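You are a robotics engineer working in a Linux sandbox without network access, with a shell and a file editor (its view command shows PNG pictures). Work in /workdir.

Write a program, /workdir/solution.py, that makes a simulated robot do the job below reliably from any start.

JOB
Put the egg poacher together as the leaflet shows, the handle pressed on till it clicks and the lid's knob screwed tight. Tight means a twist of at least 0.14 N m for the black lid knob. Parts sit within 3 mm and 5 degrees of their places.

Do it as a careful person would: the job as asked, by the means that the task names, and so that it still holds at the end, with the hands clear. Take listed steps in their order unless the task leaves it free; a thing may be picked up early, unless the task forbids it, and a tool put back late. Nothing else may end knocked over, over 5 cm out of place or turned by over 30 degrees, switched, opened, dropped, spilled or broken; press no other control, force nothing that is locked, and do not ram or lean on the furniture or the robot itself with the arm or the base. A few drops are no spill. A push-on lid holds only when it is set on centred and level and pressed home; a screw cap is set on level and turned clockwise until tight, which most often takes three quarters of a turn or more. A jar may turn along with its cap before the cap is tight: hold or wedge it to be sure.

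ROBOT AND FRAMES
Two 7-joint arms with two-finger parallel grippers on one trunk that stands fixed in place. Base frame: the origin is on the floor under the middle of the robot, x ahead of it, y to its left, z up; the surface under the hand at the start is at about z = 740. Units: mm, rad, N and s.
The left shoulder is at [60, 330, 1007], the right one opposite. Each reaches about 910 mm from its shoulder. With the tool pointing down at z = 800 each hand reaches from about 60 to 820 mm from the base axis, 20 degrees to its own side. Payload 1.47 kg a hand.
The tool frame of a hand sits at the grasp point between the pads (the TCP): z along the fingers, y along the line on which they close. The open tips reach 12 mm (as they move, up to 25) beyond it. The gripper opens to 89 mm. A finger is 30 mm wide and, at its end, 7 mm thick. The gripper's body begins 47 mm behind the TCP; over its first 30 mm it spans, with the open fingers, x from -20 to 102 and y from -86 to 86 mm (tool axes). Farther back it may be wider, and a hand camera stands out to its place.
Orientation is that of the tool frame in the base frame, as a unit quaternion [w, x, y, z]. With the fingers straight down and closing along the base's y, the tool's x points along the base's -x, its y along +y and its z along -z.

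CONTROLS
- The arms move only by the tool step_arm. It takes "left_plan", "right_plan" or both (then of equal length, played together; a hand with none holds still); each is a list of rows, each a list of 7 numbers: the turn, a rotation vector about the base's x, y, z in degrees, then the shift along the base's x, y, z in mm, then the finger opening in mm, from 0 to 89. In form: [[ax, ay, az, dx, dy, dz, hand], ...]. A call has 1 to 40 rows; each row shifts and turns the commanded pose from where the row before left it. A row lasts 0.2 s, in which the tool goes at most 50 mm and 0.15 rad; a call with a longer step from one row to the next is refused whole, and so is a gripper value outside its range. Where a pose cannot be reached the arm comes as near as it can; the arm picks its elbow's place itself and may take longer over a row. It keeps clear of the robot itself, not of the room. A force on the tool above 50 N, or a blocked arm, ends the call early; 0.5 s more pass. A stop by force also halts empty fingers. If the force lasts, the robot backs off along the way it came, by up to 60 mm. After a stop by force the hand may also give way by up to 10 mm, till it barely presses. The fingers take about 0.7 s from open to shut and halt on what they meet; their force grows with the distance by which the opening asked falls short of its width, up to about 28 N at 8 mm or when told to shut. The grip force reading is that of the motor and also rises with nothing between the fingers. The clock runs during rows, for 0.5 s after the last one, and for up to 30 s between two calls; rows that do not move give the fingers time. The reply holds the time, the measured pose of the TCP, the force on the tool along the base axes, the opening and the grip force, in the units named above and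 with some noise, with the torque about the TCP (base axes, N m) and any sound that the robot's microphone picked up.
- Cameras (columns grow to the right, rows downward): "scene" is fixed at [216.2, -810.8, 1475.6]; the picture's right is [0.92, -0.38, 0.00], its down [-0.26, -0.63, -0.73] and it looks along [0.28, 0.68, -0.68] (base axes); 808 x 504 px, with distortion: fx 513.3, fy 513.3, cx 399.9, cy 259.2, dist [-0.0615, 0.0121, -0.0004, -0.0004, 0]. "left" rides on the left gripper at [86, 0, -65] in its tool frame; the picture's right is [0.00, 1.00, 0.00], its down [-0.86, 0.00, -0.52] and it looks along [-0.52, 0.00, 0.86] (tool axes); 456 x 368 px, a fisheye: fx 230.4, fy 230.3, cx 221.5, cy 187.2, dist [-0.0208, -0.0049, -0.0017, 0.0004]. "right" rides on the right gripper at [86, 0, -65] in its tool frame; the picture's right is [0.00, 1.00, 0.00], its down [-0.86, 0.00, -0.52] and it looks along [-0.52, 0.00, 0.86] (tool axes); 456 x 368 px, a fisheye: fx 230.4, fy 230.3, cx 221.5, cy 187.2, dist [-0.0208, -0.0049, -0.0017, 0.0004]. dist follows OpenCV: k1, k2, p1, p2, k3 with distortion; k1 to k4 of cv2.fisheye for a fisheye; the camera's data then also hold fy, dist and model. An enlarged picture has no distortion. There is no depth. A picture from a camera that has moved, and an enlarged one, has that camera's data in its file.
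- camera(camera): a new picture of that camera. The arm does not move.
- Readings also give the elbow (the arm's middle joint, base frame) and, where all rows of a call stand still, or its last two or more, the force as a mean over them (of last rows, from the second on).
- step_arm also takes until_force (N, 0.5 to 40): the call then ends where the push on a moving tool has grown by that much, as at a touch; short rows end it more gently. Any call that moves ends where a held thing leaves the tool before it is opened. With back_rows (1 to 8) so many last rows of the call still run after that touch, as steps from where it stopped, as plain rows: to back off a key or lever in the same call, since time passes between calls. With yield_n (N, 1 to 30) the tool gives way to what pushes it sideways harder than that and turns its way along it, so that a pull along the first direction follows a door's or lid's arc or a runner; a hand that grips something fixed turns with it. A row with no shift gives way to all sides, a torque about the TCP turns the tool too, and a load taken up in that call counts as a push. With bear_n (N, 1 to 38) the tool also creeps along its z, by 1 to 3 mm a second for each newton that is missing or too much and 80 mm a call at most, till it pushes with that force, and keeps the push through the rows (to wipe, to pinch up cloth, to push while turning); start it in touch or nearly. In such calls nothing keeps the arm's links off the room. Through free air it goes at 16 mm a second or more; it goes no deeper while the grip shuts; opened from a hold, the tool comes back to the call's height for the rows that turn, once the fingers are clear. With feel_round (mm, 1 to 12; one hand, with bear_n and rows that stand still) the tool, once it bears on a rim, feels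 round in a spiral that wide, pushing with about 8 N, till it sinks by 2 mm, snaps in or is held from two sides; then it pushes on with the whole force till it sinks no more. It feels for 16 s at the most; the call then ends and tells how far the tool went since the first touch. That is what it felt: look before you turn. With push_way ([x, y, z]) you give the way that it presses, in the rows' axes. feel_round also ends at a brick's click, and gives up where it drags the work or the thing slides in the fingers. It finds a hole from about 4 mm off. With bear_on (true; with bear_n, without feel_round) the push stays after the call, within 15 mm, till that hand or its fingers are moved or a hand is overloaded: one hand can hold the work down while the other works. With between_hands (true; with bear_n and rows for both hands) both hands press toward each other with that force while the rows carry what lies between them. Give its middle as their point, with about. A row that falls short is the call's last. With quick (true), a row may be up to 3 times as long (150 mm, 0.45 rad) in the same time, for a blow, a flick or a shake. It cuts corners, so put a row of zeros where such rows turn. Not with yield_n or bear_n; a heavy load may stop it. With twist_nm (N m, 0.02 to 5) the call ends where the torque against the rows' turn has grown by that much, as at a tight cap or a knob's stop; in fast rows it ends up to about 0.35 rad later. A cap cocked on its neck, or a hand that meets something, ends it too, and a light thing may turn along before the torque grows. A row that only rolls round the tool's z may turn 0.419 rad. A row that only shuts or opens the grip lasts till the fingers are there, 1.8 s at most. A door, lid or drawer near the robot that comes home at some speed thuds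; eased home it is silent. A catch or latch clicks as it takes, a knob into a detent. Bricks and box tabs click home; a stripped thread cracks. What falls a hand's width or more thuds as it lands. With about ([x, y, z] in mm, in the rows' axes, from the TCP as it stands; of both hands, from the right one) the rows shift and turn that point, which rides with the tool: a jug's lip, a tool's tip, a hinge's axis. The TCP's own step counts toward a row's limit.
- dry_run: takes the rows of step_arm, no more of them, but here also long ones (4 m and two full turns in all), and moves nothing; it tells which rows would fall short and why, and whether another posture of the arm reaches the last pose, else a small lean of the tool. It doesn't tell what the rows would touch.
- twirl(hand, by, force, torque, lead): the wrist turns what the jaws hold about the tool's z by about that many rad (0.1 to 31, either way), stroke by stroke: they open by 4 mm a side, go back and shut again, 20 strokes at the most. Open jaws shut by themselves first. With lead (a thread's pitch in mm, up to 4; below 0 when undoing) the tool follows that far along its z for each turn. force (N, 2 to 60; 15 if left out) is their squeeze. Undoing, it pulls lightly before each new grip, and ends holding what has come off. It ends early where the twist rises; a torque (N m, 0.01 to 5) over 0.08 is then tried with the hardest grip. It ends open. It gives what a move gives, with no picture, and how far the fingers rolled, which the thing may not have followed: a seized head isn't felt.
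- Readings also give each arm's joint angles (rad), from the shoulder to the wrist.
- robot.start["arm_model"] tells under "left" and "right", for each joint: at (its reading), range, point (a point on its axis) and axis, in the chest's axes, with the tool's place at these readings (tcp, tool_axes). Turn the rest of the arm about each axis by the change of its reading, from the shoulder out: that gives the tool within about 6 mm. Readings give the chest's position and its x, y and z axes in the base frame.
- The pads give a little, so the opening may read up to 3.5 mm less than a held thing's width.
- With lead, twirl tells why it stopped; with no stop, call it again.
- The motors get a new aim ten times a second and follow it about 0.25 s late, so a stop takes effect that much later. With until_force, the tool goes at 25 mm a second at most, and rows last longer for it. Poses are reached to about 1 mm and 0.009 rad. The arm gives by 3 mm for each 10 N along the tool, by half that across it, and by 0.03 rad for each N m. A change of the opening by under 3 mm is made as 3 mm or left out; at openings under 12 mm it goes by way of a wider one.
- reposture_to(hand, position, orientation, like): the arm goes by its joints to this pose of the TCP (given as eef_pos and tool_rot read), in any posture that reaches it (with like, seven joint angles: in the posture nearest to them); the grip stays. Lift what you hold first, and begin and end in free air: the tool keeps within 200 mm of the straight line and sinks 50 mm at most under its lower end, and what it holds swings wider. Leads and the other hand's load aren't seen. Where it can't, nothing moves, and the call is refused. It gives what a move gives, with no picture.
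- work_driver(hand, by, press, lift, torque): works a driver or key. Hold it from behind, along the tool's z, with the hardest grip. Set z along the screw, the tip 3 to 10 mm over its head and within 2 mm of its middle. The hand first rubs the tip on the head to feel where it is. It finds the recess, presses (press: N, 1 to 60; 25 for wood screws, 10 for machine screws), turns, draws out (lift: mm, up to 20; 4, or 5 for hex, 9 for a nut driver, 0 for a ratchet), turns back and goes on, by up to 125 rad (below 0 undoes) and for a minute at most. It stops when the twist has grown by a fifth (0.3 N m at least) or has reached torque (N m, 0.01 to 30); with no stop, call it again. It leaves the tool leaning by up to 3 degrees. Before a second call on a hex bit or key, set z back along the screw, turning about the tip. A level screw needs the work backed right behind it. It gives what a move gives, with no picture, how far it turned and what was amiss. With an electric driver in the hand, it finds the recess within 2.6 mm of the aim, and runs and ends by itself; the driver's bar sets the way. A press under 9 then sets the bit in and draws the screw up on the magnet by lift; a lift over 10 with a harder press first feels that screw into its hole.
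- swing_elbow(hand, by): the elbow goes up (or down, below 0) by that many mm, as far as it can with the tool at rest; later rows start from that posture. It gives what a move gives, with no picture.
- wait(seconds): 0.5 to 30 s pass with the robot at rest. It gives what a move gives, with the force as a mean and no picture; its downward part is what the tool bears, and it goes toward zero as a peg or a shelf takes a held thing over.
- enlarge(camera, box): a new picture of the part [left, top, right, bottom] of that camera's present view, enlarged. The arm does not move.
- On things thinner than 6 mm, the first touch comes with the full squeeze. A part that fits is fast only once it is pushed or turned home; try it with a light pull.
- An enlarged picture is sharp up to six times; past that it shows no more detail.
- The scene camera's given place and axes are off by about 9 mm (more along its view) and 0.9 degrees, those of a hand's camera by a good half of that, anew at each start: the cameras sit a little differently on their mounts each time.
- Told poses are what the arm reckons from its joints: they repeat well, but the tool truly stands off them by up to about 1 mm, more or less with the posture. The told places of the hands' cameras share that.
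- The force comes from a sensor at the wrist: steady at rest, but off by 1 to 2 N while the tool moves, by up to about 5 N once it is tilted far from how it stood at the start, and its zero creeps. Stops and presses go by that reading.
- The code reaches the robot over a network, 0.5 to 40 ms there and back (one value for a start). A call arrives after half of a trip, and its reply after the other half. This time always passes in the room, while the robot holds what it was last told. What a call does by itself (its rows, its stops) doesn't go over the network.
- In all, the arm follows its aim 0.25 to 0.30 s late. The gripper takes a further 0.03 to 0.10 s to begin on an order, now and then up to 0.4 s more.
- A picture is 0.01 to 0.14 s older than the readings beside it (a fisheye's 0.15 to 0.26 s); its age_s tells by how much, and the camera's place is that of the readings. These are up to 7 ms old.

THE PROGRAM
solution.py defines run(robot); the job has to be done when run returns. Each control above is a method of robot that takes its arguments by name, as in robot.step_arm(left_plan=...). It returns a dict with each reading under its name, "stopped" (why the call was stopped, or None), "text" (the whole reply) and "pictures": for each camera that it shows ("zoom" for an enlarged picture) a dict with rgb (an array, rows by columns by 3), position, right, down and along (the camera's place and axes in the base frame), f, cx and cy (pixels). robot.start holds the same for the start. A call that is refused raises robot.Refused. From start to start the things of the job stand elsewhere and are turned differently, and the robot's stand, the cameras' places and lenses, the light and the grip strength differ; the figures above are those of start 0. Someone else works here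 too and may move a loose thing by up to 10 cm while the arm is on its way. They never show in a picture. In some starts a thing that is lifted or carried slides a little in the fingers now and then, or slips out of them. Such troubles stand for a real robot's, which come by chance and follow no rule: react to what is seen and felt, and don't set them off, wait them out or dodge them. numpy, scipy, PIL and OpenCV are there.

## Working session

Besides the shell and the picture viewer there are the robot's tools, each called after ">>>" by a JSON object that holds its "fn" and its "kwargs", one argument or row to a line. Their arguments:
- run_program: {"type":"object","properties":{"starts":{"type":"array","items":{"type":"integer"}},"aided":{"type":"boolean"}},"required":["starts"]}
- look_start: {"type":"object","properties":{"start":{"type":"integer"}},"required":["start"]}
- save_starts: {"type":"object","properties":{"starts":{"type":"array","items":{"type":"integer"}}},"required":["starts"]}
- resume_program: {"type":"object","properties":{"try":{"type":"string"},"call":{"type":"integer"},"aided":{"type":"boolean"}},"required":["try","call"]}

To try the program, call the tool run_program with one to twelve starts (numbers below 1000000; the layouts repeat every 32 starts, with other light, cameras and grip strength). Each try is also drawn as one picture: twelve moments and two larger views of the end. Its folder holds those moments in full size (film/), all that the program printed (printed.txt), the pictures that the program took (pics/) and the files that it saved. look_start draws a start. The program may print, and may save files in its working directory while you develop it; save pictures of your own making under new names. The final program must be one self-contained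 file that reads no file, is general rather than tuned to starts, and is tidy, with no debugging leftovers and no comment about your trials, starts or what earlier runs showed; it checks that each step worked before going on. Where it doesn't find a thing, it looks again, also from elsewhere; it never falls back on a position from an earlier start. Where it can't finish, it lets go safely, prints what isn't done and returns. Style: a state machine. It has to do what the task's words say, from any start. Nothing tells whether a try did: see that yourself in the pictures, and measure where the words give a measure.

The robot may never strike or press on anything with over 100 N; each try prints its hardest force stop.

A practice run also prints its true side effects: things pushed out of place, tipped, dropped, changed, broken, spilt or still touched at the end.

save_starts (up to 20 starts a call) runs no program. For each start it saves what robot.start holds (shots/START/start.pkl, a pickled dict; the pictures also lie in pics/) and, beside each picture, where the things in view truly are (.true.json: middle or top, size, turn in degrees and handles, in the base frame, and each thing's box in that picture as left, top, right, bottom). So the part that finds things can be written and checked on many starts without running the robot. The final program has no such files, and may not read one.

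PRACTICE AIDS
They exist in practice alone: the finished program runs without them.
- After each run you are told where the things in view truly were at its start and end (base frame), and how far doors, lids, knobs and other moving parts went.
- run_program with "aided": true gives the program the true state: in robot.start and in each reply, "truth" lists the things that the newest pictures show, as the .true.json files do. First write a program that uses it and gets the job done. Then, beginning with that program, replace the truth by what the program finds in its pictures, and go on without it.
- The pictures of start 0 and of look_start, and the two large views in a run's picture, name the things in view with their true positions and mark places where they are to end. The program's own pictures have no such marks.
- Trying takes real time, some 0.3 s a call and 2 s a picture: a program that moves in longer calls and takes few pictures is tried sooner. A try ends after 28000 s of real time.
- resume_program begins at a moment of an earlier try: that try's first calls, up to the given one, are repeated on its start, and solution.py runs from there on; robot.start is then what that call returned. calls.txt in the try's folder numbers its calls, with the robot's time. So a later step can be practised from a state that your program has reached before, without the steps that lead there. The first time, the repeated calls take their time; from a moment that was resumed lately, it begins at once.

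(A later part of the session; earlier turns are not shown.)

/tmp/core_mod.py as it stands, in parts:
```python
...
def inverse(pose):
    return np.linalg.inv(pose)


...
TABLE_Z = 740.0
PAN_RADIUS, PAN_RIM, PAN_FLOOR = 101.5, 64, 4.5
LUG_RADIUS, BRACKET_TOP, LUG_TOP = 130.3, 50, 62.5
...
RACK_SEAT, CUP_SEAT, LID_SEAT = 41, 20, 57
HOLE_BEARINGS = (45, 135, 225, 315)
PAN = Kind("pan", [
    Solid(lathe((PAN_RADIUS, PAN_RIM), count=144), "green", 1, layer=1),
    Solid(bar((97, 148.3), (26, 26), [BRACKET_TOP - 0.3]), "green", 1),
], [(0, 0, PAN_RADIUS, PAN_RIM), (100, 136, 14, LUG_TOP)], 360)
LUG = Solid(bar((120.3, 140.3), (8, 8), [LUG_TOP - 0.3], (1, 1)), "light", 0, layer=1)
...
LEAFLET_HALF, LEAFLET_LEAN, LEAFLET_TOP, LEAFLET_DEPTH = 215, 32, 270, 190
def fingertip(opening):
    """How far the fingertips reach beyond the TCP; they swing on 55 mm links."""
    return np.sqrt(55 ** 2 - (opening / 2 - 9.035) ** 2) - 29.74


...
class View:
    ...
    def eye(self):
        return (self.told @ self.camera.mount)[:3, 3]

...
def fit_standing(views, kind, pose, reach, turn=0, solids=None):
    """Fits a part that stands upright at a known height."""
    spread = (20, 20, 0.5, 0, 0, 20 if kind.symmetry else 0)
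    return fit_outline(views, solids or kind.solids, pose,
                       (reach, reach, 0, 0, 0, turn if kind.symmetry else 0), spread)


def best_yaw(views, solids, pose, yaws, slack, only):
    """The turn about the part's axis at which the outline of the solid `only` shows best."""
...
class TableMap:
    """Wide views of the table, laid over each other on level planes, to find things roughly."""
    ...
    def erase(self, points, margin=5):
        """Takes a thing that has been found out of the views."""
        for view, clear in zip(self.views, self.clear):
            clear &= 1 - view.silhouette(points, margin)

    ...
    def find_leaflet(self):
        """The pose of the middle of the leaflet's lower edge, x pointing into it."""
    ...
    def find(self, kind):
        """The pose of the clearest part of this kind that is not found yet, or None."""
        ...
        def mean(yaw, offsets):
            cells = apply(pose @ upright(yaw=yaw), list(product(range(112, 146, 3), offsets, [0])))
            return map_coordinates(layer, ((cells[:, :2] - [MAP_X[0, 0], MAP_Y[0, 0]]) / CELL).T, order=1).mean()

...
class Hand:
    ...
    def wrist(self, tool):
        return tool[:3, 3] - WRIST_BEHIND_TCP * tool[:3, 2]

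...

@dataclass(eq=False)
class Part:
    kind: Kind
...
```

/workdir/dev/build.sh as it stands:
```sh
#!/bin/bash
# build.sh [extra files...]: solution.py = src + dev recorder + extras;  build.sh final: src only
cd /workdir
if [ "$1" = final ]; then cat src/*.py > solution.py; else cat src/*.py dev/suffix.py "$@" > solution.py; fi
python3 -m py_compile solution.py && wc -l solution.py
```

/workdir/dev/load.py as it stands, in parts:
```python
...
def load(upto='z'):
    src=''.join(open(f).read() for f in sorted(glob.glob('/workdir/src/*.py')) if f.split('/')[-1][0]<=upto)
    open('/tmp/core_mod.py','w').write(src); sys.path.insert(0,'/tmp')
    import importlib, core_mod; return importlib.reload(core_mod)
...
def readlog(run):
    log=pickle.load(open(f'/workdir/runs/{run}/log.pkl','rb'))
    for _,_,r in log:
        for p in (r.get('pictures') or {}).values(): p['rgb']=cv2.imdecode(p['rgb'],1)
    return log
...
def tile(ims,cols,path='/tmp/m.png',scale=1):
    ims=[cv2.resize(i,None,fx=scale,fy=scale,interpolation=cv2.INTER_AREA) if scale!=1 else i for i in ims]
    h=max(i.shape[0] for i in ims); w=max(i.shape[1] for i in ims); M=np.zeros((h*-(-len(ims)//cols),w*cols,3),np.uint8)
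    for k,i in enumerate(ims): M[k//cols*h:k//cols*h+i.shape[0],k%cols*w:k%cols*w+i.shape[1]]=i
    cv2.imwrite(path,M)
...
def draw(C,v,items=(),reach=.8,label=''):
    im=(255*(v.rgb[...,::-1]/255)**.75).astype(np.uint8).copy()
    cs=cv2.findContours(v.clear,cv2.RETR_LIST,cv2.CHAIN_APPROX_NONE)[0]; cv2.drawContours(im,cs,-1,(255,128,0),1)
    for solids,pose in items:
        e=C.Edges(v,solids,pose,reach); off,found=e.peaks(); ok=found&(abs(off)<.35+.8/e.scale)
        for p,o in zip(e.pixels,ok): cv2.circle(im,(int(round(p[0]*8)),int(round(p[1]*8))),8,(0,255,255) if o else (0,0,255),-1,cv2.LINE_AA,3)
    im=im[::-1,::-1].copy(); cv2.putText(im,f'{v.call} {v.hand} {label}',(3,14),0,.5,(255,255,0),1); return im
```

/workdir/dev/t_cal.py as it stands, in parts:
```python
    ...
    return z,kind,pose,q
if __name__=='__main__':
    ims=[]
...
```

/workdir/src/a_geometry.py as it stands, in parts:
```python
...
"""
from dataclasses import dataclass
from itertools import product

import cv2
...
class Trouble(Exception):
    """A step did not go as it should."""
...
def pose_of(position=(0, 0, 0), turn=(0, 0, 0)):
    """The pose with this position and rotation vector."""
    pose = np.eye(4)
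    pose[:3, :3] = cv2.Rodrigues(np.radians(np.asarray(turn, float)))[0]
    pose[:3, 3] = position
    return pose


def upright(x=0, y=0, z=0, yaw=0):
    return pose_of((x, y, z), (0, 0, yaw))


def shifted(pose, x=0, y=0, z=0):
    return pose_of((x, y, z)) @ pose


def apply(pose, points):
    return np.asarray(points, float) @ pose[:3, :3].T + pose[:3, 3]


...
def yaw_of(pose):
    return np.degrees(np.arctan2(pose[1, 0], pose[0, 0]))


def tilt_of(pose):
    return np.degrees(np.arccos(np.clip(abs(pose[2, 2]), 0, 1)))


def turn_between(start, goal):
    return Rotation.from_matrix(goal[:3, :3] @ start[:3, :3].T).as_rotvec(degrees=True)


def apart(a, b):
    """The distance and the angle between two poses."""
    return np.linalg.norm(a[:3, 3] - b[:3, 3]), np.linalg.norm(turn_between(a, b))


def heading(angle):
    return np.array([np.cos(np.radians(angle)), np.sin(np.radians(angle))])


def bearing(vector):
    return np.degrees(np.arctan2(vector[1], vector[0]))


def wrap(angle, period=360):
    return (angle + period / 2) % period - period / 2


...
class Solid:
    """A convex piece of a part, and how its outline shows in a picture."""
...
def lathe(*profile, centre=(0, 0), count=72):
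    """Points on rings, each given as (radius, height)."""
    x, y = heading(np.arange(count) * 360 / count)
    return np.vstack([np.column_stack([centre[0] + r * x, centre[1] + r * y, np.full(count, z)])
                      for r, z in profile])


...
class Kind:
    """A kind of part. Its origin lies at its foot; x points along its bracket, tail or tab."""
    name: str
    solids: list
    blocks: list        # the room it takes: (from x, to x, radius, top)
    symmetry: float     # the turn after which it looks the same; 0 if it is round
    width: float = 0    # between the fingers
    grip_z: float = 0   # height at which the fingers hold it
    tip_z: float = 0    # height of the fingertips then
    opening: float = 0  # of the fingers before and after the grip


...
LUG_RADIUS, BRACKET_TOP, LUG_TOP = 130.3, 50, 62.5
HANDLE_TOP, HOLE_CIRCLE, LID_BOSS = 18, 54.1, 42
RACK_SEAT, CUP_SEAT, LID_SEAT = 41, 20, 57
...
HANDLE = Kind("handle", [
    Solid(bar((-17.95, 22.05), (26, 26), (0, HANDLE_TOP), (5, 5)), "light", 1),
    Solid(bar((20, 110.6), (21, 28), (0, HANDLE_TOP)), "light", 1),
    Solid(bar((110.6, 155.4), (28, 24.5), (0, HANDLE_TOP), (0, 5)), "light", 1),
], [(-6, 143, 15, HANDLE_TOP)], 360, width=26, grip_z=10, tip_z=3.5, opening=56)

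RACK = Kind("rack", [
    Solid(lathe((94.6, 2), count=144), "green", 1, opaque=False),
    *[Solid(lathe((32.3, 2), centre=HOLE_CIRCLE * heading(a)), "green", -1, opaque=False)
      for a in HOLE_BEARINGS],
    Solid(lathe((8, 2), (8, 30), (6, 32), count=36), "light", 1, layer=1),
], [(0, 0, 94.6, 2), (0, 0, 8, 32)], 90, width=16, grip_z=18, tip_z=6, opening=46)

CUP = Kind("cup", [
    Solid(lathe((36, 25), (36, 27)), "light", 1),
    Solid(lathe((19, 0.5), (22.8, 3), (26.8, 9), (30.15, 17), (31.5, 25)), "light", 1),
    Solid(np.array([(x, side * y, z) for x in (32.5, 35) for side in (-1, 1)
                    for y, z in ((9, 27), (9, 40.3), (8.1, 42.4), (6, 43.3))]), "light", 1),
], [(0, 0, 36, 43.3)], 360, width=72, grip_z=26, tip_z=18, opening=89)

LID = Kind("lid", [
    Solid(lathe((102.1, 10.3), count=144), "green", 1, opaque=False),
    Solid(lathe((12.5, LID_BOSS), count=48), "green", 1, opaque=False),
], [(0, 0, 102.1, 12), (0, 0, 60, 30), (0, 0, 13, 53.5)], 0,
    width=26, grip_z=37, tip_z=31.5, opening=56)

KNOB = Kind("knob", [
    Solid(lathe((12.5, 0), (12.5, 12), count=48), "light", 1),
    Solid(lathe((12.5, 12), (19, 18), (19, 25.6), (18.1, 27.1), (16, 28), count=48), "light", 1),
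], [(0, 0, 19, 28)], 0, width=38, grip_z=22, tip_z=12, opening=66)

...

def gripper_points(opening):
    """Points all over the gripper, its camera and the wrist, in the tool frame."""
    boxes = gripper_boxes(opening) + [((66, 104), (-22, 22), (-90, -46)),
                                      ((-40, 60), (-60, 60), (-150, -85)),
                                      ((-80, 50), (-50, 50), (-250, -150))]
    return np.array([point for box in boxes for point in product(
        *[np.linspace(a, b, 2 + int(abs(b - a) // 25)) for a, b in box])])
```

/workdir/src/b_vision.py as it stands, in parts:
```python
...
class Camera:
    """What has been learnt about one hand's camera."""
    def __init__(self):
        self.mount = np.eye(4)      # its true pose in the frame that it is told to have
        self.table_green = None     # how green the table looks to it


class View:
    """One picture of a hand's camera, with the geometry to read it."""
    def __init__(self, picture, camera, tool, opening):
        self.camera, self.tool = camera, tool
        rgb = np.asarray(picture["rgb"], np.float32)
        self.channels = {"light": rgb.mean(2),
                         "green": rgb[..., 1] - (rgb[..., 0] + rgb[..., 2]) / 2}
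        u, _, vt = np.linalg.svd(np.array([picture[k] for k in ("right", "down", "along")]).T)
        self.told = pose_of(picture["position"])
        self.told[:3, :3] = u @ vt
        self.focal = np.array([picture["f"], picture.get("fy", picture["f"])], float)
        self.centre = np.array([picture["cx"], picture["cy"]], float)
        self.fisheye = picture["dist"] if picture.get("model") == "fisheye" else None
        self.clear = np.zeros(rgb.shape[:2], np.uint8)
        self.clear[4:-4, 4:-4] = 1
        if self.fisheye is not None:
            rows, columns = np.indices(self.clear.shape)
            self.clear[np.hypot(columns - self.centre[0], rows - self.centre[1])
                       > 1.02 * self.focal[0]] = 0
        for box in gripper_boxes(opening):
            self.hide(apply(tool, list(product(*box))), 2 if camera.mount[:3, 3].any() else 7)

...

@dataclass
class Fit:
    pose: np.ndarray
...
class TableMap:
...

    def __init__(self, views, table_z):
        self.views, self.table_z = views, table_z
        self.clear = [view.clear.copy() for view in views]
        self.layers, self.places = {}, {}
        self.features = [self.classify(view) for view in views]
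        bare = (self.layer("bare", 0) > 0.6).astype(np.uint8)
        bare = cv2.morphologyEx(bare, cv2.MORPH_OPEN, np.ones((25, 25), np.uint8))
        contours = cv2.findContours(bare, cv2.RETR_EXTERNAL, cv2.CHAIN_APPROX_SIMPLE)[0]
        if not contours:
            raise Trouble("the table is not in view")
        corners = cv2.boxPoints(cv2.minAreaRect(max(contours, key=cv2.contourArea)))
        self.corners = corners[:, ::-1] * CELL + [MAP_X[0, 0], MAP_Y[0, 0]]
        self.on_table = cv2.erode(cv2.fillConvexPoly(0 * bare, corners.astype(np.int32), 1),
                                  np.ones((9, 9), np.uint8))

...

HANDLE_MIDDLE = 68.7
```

View /workdir/start0/pics/000_scene.png

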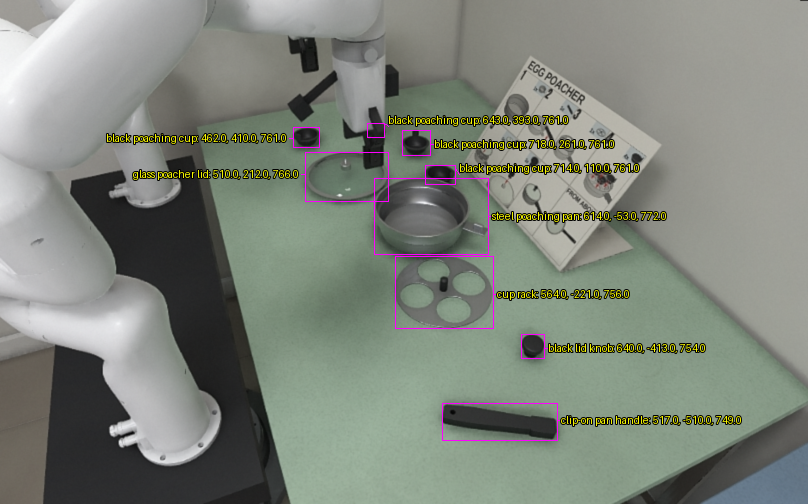

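View /tmp/lay.png

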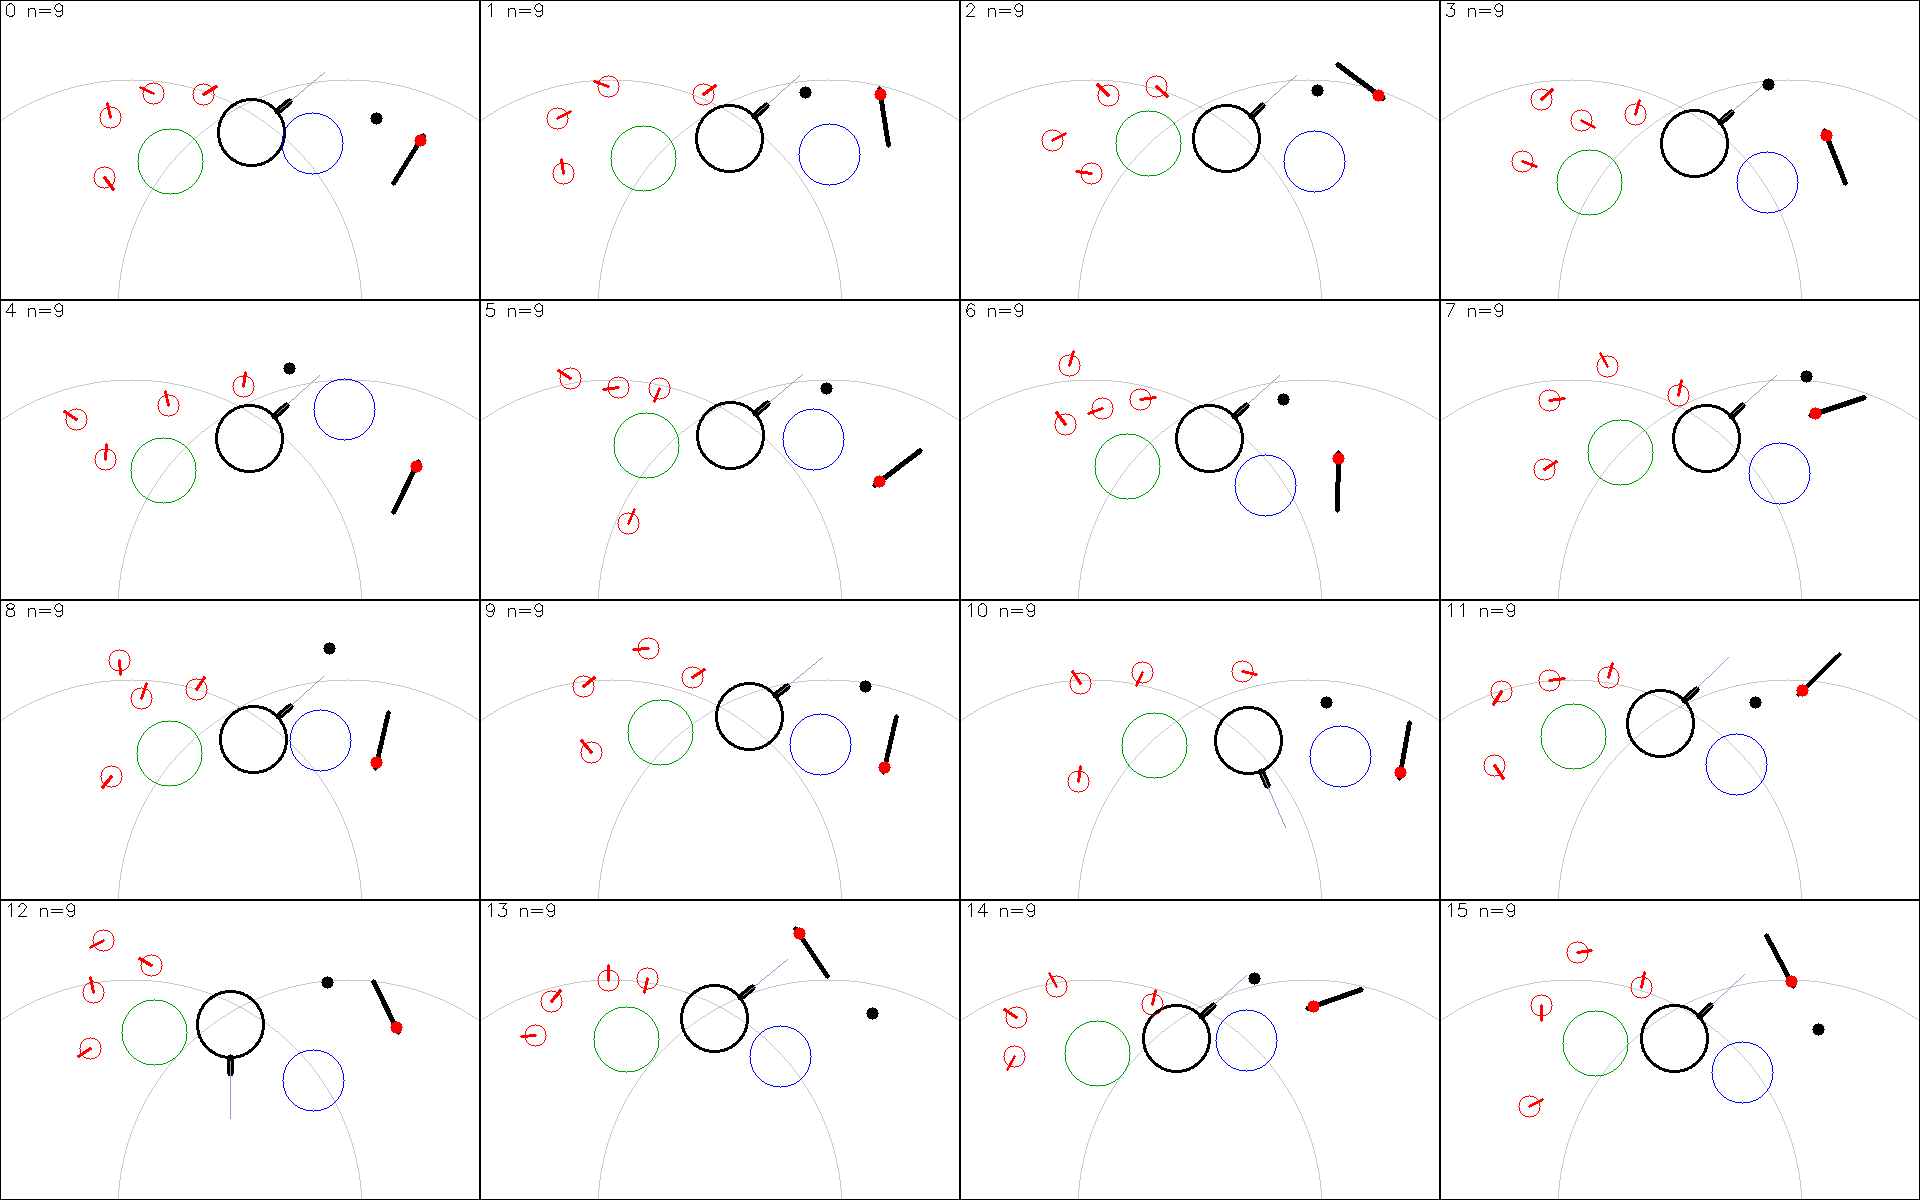

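```bash
cd /workdir && python3 - <<'EOF'
import re
p='src/a_geometry.py'; s=open(p).read()
s=s.replace("""from dataclasses import dataclass
from itertools import product
""","""from dataclasses import dataclass, replace
from enum import Enum, auto
from functools import lru_cache
from itertools import product
""")
s=s.replace('''    width: float = 0    # between the fingers
    grip_z: float = 0   # height at which the fingers hold it
    tip_z: float = 0    # height of the fingertips then
    opening: float = 0  # of the fingers before and after the grip
''','''    count: int = 1
    width: float = 0    # between the fingers
    grip_z: float = 0   # height at which the fingers hold it
    tip_z: float = 0    # height of the fingertips then
    floor_z: float = 0  # the lowest that a corner of a leaning finger may come
    opening: float = 0  # of the fingers before and after the grip
    pitches: tuple = () # leans of the hand with which it can be seated
''')
s=s.replace("@dataclass\nclass Kind:","@dataclass(eq=False)\nclass Kind:")
s=s.replace("HANDLE_TOP, HOLE_CIRCLE, LID_BOSS = 18, 54.1, 42","HANDLE_TOP, HANDLE_MIDDLE, HOLE_CIRCLE, LID_BOSS, STUD_TOP = 18, 68.7, 54.1, 42, 53.5")
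s=s.replace("], [(-6, 143, 15, HANDLE_TOP)], 360, width=26, grip_z=10, tip_z=3.5, opening=56)","], [(-6, 143, 15, HANDLE_TOP)], 360,\n    width=26, grip_z=10, tip_z=3.5, floor_z=2, opening=56, pitches=(0, 8, -8, 16, -16, 24))")
s=s.replace("90, width=16, grip_z=18, tip_z=6, opening=46)","90,\n    width=16, grip_z=18, tip_z=6, floor_z=4.5, opening=46, pitches=(0, 8, -8, 16))")
s=s.replace("360, width=72, grip_z=26, tip_z=18, opening=89)","360, count=4,\n    width=72, grip_z=26, tip_z=20, floor_z=9, opening=89, pitches=(0, 8, -8))")
s=s.replace("Solid(lathe((102.1, 10.3), count=144)","Solid(lathe((102.1, 9.4), count=144)")
s=s.replace("(0, 0, 13, 53.5)], 0,\n    width=26, grip_z=37, tip_z=31.5, opening=56)","(0, 0, 13, STUD_TOP)], 0,\n    width=26, grip_z=37, tip_z=31.5, floor_z=30.5, opening=56, pitches=(0, 8, -8, 14))")
s=s.replace("0, width=38, grip_z=22, tip_z=12, opening=66)","0,\n    width=38, grip_z=22, tip_z=12, floor_z=4, opening=66, pitches=(0,))\n\nPARTS = (LID, RACK, HANDLE, CUP, KNOB)")
s=s.replace("def gripper_points(opening):","@lru_cache\ndef gripper_points(opening):")
open(p,'w').write(s)

p='src/b_vision.py'; s=open(p).read()
s=s.replace("\n\nHANDLE_MIDDLE = 68.7\n","")
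s=s.replace("""        self.table_green = None     # how green the table looks to it
""","""        self.calibrated = False
""")
s=s.replace("2 if camera.mount[:3, 3].any() else 7","2 if camera.calibrated else 7")
s=s.replace("""    def __init__(self, views, table_z):
        self.views, self.table_z = views, table_z
""","""    def __init__(self, views):
        self.views = views
""").replace("self.table_z","TABLE_Z").replace("self.layers, self.places = {}, {}","self.places = {}")
open(p,'w').write(s)
EOF
cat > src/c_hand.py <<'EOF'


# ---------------------------------------------------------------------------------- hands

FINGERS_DOWN = np.diag([1.0, -1.0, -1.0, 1.0])
EYE_IN_TOOL = np.array([86.0, 0.0, -65.0])
UPPER_ARM, FOREARM, FOREARM_DROOP, WRIST_OFFSET, WRIST_BEHIND_TCP = 298, 351, 13, 76, 247
LONGEST_STRETCH, WIDEST_TWIST, ROW_TURN = 640, 162, 8


def tool_pose(position, facing, pitch=0):
    """Fingers down, the camera on the side of `facing`; pitch swings the fingers to that side."""
    return upright(*position, facing) @ FINGERS_DOWN @ pose_of(turn=(0, pitch, 0))


class Hand:
    """One arm with its gripper and camera."""

    def __init__(self, robot, name, readings):
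        self.robot, self.name, self.readings = robot, name, readings
        self.side = 1 if name == "left" else -1
        self.shoulder = np.array([60, 330 * self.side, 1007])
        self.home = self.join([300, 340 * self.side, 1010, 0, 0, 0, 0])
        self.camera = Camera()
        self.asked_opening = 89
        self.load = None        # the part in the fingers
        self.held = None        # its pose in the tool frame

    def read(self, key):
        return np.array(self.readings[f"{self.name}_{key}"], float)

    @property
    def pose(self):
        w, x, y, z = self.read("tool_rot")
        pose = pose_of(self.read("eef_pos"))
        pose[:3, :3] = Rotation.from_quat([x, y, z, w]).as_matrix()
        return pose

    @property
    def opening(self):
        return float(self.read("opening"))

    # What the arm can reach.

    def to_wrist(self, tool):
        """The way from the shoulder to the point of the tool's axis that lies at the wrist."""
        return tool[:3, 3] - WRIST_BEHIND_TCP * tool[:3, 2] - self.shoulder

    def stretch(self, tool):
        """How far the arm has to stretch from the shoulder to the wrist."""
        way = self.to_wrist(tool)
        along = way @ tool[:3, 2]
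        return np.hypot(along, np.linalg.norm(way - along * tool[:3, 2]) - WRIST_OFFSET)

    def bend(self, tool):
        """How far the tool is bent from the forearm; near zero the wrist moves badly."""
        way, stretch = self.to_wrist(tool), self.stretch(tool)
        ahead, aside, up = upright(yaw=bearing(way))[:3, :3].T @ tool[:3, 2]
        fold = np.arccos((FOREARM ** 2 + stretch ** 2 - UPPER_ARM ** 2) / (2 * FOREARM * stretch))
        forearm = np.arctan2(way[2] - WRIST_OFFSET * ahead, np.hypot(*way[:2]) + WRIST_OFFSET * up) - fold
        return np.degrees(forearm - np.arctan2(up, ahead) + abs(aside) / 2) - FOREARM_DROOP

    def split(self, tool):
        """Position, lean and twist. The twist is zero midway between the last joint's stops."""
        axis = np.array([tool[1, 2], -tool[0, 2], 0])
        lean = axis / (np.linalg.norm(axis) + 1e-12) * tilt_of(tool)
        facing = yaw_of(pose_of(turn=-lean) @ tool)
        return np.array([*tool[:3, 3], *lean, wrap(facing - bearing(self.to_wrist(tool)))])

    def join(self, values):
        leaning = pose_of(values[:3], values[3:6])
        azimuth = bearing(self.to_wrist(leaning @ FINGERS_DOWN))
        return leaning @ upright(yaw=azimuth + values[6]) @ FINGERS_DOWN

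    def twist(self, tool):
        return self.split(tool)[6]

    def strain(self, tool):
        """The cost of a pose: zero at ease, infinite out of reach."""
        stretch = self.stretch(tool)
        if not 210 < stretch < LONGEST_STRETCH:
            return np.inf
        twist, bend = abs(self.twist(tool)), self.bend(tool)
        if twist > WIDEST_TWIST or bend < 14:
            return np.inf
        return max(0, stretch - 605) / 10 + max(0, twist - 120) / 15 + max(0, 24 - bend) / 4

    def within_reach(self, tool):
        """The pose, drawn toward the shoulder as far as the arm's length asks."""
        while self.stretch(tool) > LONGEST_STRETCH:
            way = self.to_wrist(tool)
            tool = shifted(tool, *(-4 * way / np.linalg.norm(way)))
        return tool

    # Moves.

    def call(self, control, **arguments):
        """Runs a control. True if a touch or a twist that was asked for ended it."""
        reply = getattr(self.robot, control)(**arguments)
        self.readings.clear()
        self.readings.update(reply)
        if reply["stopped"] and "asked" not in reply["stopped"]:
            raise Trouble(reply["stopped"])
        return bool(reply["stopped"])

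    def play(self, rows, **options):
        """Runs rows of turn and shift. True if a touch or a twist that was asked for ended them."""
        rows = [[*map(float, row), float(self.asked_opening)] for row in rows]
        return any(self.call("step_arm", **{f"{self.name}_plan": rows[first:first + 40]}, **options)
                   for first in range(0, len(rows), 40))

    def follow(self, poses, rest=0, **options):
        poses = [self.pose, *poses]
        rows = [[*turn_between(a, b), *(b[:3, 3] - a[:3, 3])] for a, b in zip(poses, poses[1:])]
        return self.play(rows + [[0] * 6] * rest, **options)

    def path(self, goals, speed):
        """The poses, one for each row, on straight legs through the goals."""
        here, poses = self.split(self.pose), []
        last_joint = self.side * np.degrees(self.read("joint angles")[6])
        here[6] = last_joint + wrap(here[6] - last_joint)
        for goal in goals:
            there = self.split(goal)
            there[6] = min(there[6], there[6] - 360, there[6] + 360,
                           key=lambda twist: abs(twist - here[6]) + 100 * max(0, abs(twist) - 172))
            count = max(1, int(np.ceil(np.linalg.norm(there[:3] - here[:3]) / speed)))
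            while True:
                leg = [self.join(values) for values in np.linspace(here, there, count + 1)]
                widest = max(apart(a, b)[1] for a, b in zip(leg, leg[1:]))
                if widest <= ROW_TURN:
                    break
                count = max(count + 1, int(count * widest / ROW_TURN))
            poses += [self.within_reach(pose) for pose in leg[1:-1]] + leg[-1:]
            here = there
        return poses

    def move(self, *goals, speed=35):
        """Moves through free air and comes to rest."""
        for _ in range(2):
            poses = self.path(goals, speed)
            for first in range(0, len(poses), 16):
                self.raise_elbow()
                self.follow(poses[first:first + 16], rest=2 if first + 16 >= len(poses) else 0)
            distance, angle = apart(self.pose, goals[-1])
            if distance < 2.5 and angle < 1.5:
                return
            goals = goals[-1:]
        raise Trouble(f"the {self.name} hand did not get to its goal")

    def raise_elbow(self):
        """Brings the elbow back up if it has wandered to the side, where the walls are."""
        sideways = heading(bearing(self.to_wrist(self.pose)) + 90)
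        if abs((self.read("elbow") - self.shoulder)[:2] @ sideways) > 70:
            self.call("swing_elbow", hand=self.name, by=100)

    def lower(self, goal, beyond=0, force=4):
        """Sinks to the goal and beyond it, slowly at the end. True if it met something."""
        above = self.pose[2, 3] - goal[2, 3]
        heights = [*np.arange(above, 7, -4), *np.arange(min(above, 6), -beyond, -1), -beyond]
        return self.follow([shifted(goal, z=height) for height in heights], until_force=force)

    def rise(self, height, speed=10):
        self.follow(self.path([self.within_reach(shifted(self.pose, z=height))], speed))

    def grip(self, opening):
        if opening != self.asked_opening:
            self.asked_opening = opening
            self.play([[0] * 6])

    def force(self):
        """The force on the tool, as a mean over a moment at rest."""
        self.play([[0] * 6] * 3)
        return self.read("mean force")

    # Pictures.

    def view(self, picture):
        return View(picture, self.camera, self.pose, self.opening)

    def look(self, points=None, margin=0):
        """A new picture; an enlarged one if the points with their margin fill a part of the view."""
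        if points is not None:
            wide = self.view(self.lens())
            pixels = wide.pixels(points)
            pixels = pixels[(abs(pixels - wide.centre) < wide.centre).all(1)]
            pad = 6 + margin * wide.focal[0] / np.linalg.norm(points - wide.eye, axis=1).min()
            if len(pixels) and np.ptp(pixels, axis=0).max() + 2 * pad < 290:
                half = max(38, np.ptp(pixels, axis=0).max() / 2 + pad)
                middle = (pixels.min(0) + pixels.max(0)) / 2
                limit = np.array(wide.clear.shape[::-1]) - 1
                box = [*np.maximum(middle - half, 0), *np.minimum(middle + half, limit)]
                reply = self.robot.enlarge(camera=self.name, box=[int(edge) for edge in box])
                return self.view(reply["pictures"]["zoom"])
        return self.view(self.robot.camera(camera=self.name)["pictures"][self.name])

    def lens(self):
        """A picture like the first one, with the camera's place of now."""
        first = self.robot.start["pictures"][self.name]
        right, down, along = [0, 1, 0], [-0.856, 0, -0.517], [-0.517, 0, 0.856]
        turn = self.pose[:3, :3]
        return {**first, "position": apply(self.pose, EYE_IN_TOOL),
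                "right": turn @ right, "down": turn @ down, "along": turn @ along}
EOF
python3 - <<'EOF'
import sys; sys.path.insert(0,'/workdir/dev')
from load import *
C=load('c'); log=readlog('017_start7')
for n,k,r in log:
    if 'left_eef_pos' in r:
        for h in('left','right'):
            if h+'_plan' in k:
                H=C.Hand(None,h,r); print(h,round(H.bend(H.pose)),np.degrees(H.read('joint angles')[4:6]).round(), round(H.stretch(H.pose)))
print([k for k in log[3][2]], [k for k in log[1][2]])
print(log[1][2]['text'])
EOF
```

```text
left 60 [-34.  65.] 358
right 60 [-38.  68.] 360
right 80 [-11.  81.] 299
left 56 [18. 58.] 466
left 53 [-6. 53.] 397
left -11 [-100.    9.] 168
left 68 [-25.  74.] 389
left 54 [-8. 55.] 394
left 56 [26. 61.] 466
left 60 [-54.  83.] 359
left 61 [-53.  83.] 360
['stopped', 'text', 'time_s', 'left_eef_pos', 'left_tool_rot', 'left_contact_force', 'left_mean force', 'left_ft_torque', 'left_opening', 'left_grip_force', 'left_joint angles', 'left_elbow', 'right_eef_pos', 'right_tool_rot', 'right_contact_force', 'right_mean force', 'right_ft_torque', 'right_opening', 'right_grip_force', 'right_joint angles', 'right_elbow', "right joints allow a turn about the tool's z of", 'chest position', 'chest axes', 'truth', 'pictures'] ['stopped', 'text', 'time_s', 'left_eef_pos', 'left_tool_rot', 'left_contact_force', 'left_mean force', 'left_ft_torque', 'left_opening', 'left_grip_force', 'left_joint angles', 'left_elbow', 'right_eef_pos', 'right_tool_rot', 'right_contact_force', 'right_mean force', 'right_ft_torque', 'right_opening', 'right_grip_force', 'right_joint angles', 'right_elbow', "left joints allow a turn about the tool's z of", 'chest position', 'chest axes', 'truth', 'pictures']
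time_s: 1.6
left_eef_pos: [429.8, 190.0, 1060.4]
left_tool_rot: [0.175, 0.001, 0.985, -0.001]
left_contact_force: [0.4, 0.1, 0.0]
left_mean force: [0.25, 0.44, 0.21]
left_ft_torque: [-0.02, 0.06, 0.01]
left_opening: 88.8
left_grip_force: 0.0
left_joint angles: [1.154, -0.653, -0.552, 2.347, -0.593, 1.136, -2.299]
left_elbow: [27.1, 470.8, 1267.1]
right_eef_pos: [410.3, -214.3, 1030.8]
right_tool_rot: [0.001, 0.001, 1.0, -0.001]
right_contact_force: [0.2, 0.0, 0.2]
right_mean force: [0.06, -0.04, 0.15]
right_ft_torque: [0.0, 0.02, 0.0]
right_opening: 88.8
right_grip_force: 0.1
right_joint angles: [1.384, -0.614, -0.831, 2.203, -0.447, 1.4, -2.405]
right_elbow: [71.9, -475.2, 1266.9]
left joints allow a turn about the tool's z of: [1.222, -6.283]
chest position: [0.0, 0.0, 1006.9]
chest axes: [[1.0, 0.0, 0.0], [0.0, 1.0, 0.0], [0.0, 0.0, 1.0]]
```

```bash
cd /workdir && rm src/e_job.py && cat > src/d_scene.py <<'EOF'


# ---------------------------------------------------------------------------------- scene

@dataclass(eq=False)
class Part:
    kind: Kind
    pose: np.ndarray

    @property
    def points(self):
        return apply(self.pose, np.vstack([solid.points for solid in self.kind.solids]))

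    @property
    def middle(self):
        return self.points.min(0) / 2 + self.points.max(0) / 2

    @property
    def top(self):
        return self.pose[2, 3] + max(block[3] for block in self.kind.blocks)

    def blocks(self):
        return [(*apply(self.pose, [(start, 0, top), (end, 0, top)]), radius)
                for start, end, radius, top in self.kind.blocks]

    def gap(self, others):
        """The level distance to the nearest of other parts; below zero if one overhangs it."""
        return min([beside(np.linspace(start, end, 12), block).min() - radius
                    for start, end, radius in self.blocks()
                    for other in others for block in other.blocks()], default=np.inf)


def beside(points, block):
    """The level distance from each point to a block's side."""
    start, end, radius = block
    way, offsets = (end - start)[:2], points[:, :2] - start[:2]
    share = np.clip(offsets @ way / max(way @ way, 1e-9), 0, 1)
    return np.linalg.norm(offsets - share[:, None] * way, axis=1) - radius


SEATS = {       # where the parts belong, in the pan's frame
    HANDLE: [upright(LUG_RADIUS, 0, BRACKET_TOP)],
    RACK: [upright(z=RACK_SEAT, yaw=yaw) for yaw in range(0, 360, 90)],
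    CUP: [upright(*HOLE_CIRCLE * heading(yaw), CUP_SEAT, yaw) for yaw in HOLE_BEARINGS],
    LID: [upright(z=LID_SEAT, yaw=yaw) for yaw in range(0, 360, 30)],
    KNOB: [upright(z=LID_SEAT + LID_BOSS, yaw=yaw) for yaw in range(0, 360, 30)],
}


class Scene:
    """Where things are believed to be."""

    def __init__(self):
        self.corners = None     # of the table
        self.leaflet = None
        self.pan = None
        self.loose = []
        self.seated = []        # parts on the pan, posed in the pan's frame

    def assembly(self):
        if self.pan is None:
            return []
        return [self.pan] + [Part(part.kind, self.pan.pose @ part.pose) for part in self.seated]

    def others(self, part):
        return [other for other in self.loose if other is not part]

    def obstacles(self, part):
        """What the fingers must keep off when they take the part."""
        on_table = part.pose[2, 3] < TABLE_Z + 10
        return self.others(part) + (self.assembly() if on_table else [])

    def of(self, kind):
        return [part for part in self.loose if part.kind is kind]

    def missing(self, kind):
        """How many parts of the kind are not on the pan yet."""
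        return kind.count - sum(part.kind is kind for part in self.seated)

    def seats(self, kind):
        """The free places for a part of the kind."""
        return [self.pan.pose @ seat for seat in SEATS[kind] if not any(
            part.kind is kind and apart(part.pose, seat)[0] < 20 for part in self.seated)]

    def seat(self, part):
        self.loose.remove(part)
        self.seated.append(Part(part.kind, inverse(self.pan.pose) @ part.pose))

    def handle_room(self):
        """The handle as it will stick out from the pan."""
        return Part(HANDLE, self.pan.pose @ SEATS[HANDLE][0])

    def inside_table(self, points):
        middle = self.corners.mean(0)
        sides = self.corners[1:3] - self.corners[0:2]
        lengths = np.linalg.norm(sides, axis=1)
        return (lengths / 2 - abs((points[:, :2] - middle) @ sides.T / lengths)).min(1)

    def from_walls(self, points):
        """Walls may stand at the table's far edge and at its sides."""
        if self.corners is None:
            return np.full(len(points), np.inf)
        ahead = np.maximum(points, [self.corners[:, 0].min() + 300, -np.inf, -np.inf])
        return self.inside_table(ahead) + 20

    def from_leaflet(self, points):
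        if self.leaflet is None:
            return np.full(len(points), np.inf)
        x, y, z = apply(inverse(self.leaflet), points).T
        c, s = heading(LEAFLET_LEAN)
        return np.max([abs(y) - LEAFLET_HALF, z * s - x * c, -x, z - LEAFLET_TOP], axis=0) - 6

    def clearance(self, points, parts=()):
        """How far the points stay from the parts, the leaflet and the walls."""
        gaps = [self.from_walls(points), self.from_leaflet(points)]
        gaps += [np.maximum(beside(points, block), points[:, 2] - block[0][2])
                 for part in parts for block in part.blocks()]
        return np.min(gaps)
EOF
cat > src/e_motion.py <<'EOF'


# --------------------------------------------------------------------------------- travel

LOWEST_TRAVEL = TABLE_Z + 62


class Motion:
    """Takes one hand at a time over the table, clear of what stands on it."""

    def __init__(self, scene, hands):
        self.scene, self.hands = scene, hands

    def body(self, hand, tool):
        """Points on the hand and its load, with the tool at this pose."""
        points = gripper_points(round(hand.opening))
        if hand.load:
            points = np.vstack([points, Part(hand.load.kind, hand.held).points[::3]])
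        return apply(tool, points)

    def room(self, hand, tool):
        points = self.body(hand, tool)
        parts = self.scene.assembly() + self.scene.others(hand.load)
        return min(self.scene.clearance(points, parts), points[:, 2].min() - LOWEST_TRAVEL + 25)

    def lifted(self, hand, tool, height):
        return hand.within_reach(shifted(tool, z=max(0, height - self.body(hand, tool)[:, 2].min())))

    def cross(self, hand, goal):
        """Goes up, across and down, as low as is safe; by way of a nearer point if need be."""
        best = -np.inf, None
        for drawn_in, rise in product((0, 90, 180), (0, 25, 70, 100)):
            route = [self.lifted(hand, end, LOWEST_TRAVEL + rise) for end in (hand.pose, goal)]
            if drawn_in:
                route[1:1] = [shifted(end, x=-min(drawn_in, max(0, end[0, 3] - 480))) for end in route]
            across = hand.path(route, 30)[len(hand.path(route[:1], 30)):]
            room = min(self.room(hand, tool) for tool in across)
            if room > best[0] + 2:
                best = room, route
            if room > 18:
                break
        if best[0] < 0:
            raise Trouble(f"no free way for the {hand.name} hand")
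        hand.move(*best[1], goal)

    def park(self, hand):
        if apart(hand.pose, hand.home)[0] > 5:
            self.cross(hand, hand.home)

    def travel(self, hand, goal):
        for other in self.hands:
            if other is not hand:
                self.park(other)
        self.cross(hand, goal)
EOF
cat > src/f_eyes.py <<'EOF'


# --------------------------------------------------------------------------------- seeing

GOOD_FIT = 0.45


def on_steel(solids):
    """The solids as they show against the pan, where there is no green behind them."""
    return [replace(solid, channel="light", sign=0) if solid.channel == "green" else solid
            for solid in solids]


class Eyes:
    """Finds and measures things with the hands' cameras."""

    def __init__(self, scene, hands, motion):
        self.scene, self.hands, self.motion = scene, hands, motion
        self.wide_views = []
        self.surveys = 0
        self.pan_seen_by = None     # each arm has errors of its own, so each measures for itself

    # The whole table.

    def survey(self):
        """Looks over the table with both hands, from other places each time."""
        dx, dy, dz = ((0, 0, 0), (-50, 40, -40), (20, -40, -30))[self.surveys % 3]
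        self.surveys += 1
        self.wide_views = []
        for hand in self.hands:
            for x, y, z, twist in ((540, 330, 1080, -90), (620, 400, 1040, 0),
                                   (620, 100, 1040, 0), (540, 230, 1080, 90)):
                self.motion.travel(hand, hand.within_reach(hand.join(
                    [x + dx, (y + dy) * hand.side, z + dz, 0, 0, 0, twist * hand.side])))
                self.wide_views.append(hand.look())
        self.map_table()

    def map_table(self):
        scene, table = self.scene, TableMap(self.wide_views)
        scene.corners, scene.leaflet = table.corners, table.find_leaflet()
        pose = table.find(PAN)
        if pose is None:
            raise Trouble("the pan is not found")
        scene.pan, self.pan_seen_by = Part(PAN, pose), None
        for part in scene.assembly()[1:]:
            table.erase(part.points, 10)
        poses = [(kind, table.find(kind)) for kind in PARTS for _ in range(scene.missing(kind))]
        scene.loose = [Part(kind, pose) for kind, pose in poses if pose is not None]

    def calibrate(self, hand):
        """Learns how the camera sits, by looking at one large part from all round."""
        def poses(part):
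            for twist, spot in ((135, (10, -25, 170)), (45, (40, 40, 180)), (0, (100, 0, 250)),
                                (-45, (30, -40, 170)), (-135, (10, 25, 170))):
                facing = bearing(part.middle - hand.shoulder) + twist * hand.side
                above = (*part.pose[:2, 3], TABLE_Z + (50 if part.kind is PAN else 0))
                yield hand.within_reach(tool_pose(above, facing) @ pose_of(-np.array(spot)))

        def effort(part):
            distance = np.linalg.norm((part.middle - hand.shoulder)[:2])
            return abs(distance - 480) + (150 if part.kind is PAN else 0)

        part = min(self.scene.of(LID) + self.scene.of(RACK) + [self.scene.pan], key=effort)
        views = []
        for pose in poses(part):
            self.motion.travel(hand, pose)
            views.append(hand.look(part.points, 18))
        pose, matched = calibrate(views, part.kind, part.pose)
        if matched < 0.25:
            hand.camera.mount = np.eye(4)
            raise Trouble(f"the {part.kind.name} is not where it was")
        hand.camera.calibrated = True

    # Single parts.

    def nearest_hand(self, part):
        return min(self.hands, key=lambda hand: np.linalg.norm(part.middle - hand.shoulder))

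    def look_down_on(self, hand, part, margin):
        """A picture of the part from as straight above as the hand can manage."""
        middle, size = part.middle, np.ptp(part.points, axis=0).max() / 2 + margin
        options = []
        for facing, pitch, extra in product(range(0, 360, 30), (0, 15, 30), (0, 30, 70)):
            distance = 60 + 1.5 * size + extra
            slant = max(pitch, np.degrees(np.arctan(size / distance)) - 12)
            ray = pose_of(turn=(0, -slant, 0))[:3, 2]
            tool = tool_pose(middle, facing, pitch) @ pose_of(-EYE_IN_TOOL - distance * ray)
            turn = abs(hand.twist(tool) - hand.twist(hand.pose))
            options.append((hand.strain(tool) + turn / 150 + pitch / 30 + extra / 30, tool))
        cost, tool = cheapest(options, lambda tool: 0 if self.motion.room(hand, tool) > 20 else np.inf)
        if tool is None:
            raise Trouble(f"the {hand.name} hand can't get over the {part.kind.name}")
        self.motion.travel(hand, tool)
        return hand.look(part.points, margin)

    def accept(self, part, fit):
        if fit.quality < GOOD_FIT:
            raise Trouble(f"the {part.kind.name} is not where it was expected")
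        part.pose = fit.pose

    def fit_cup(self, view, pose, reach):
        pose = fit_standing([view], CUP, pose, reach, solids=CUP.solids[:2]).pose
        pose = best_yaw([view], CUP.solids, pose, range(0, 360, 4), 0.8, only=2)
        return fit_standing([view], CUP, pose, 0)

    def inspect(self, hand, part):
        """Measures a part that is known only roughly."""
        view = self.look_down_on(hand, part, 15)
        if part.kind is CUP:
            fit = self.fit_cup(view, part.pose, 15)
        else:
            poses = [part.pose]
            if part.kind is HANDLE:
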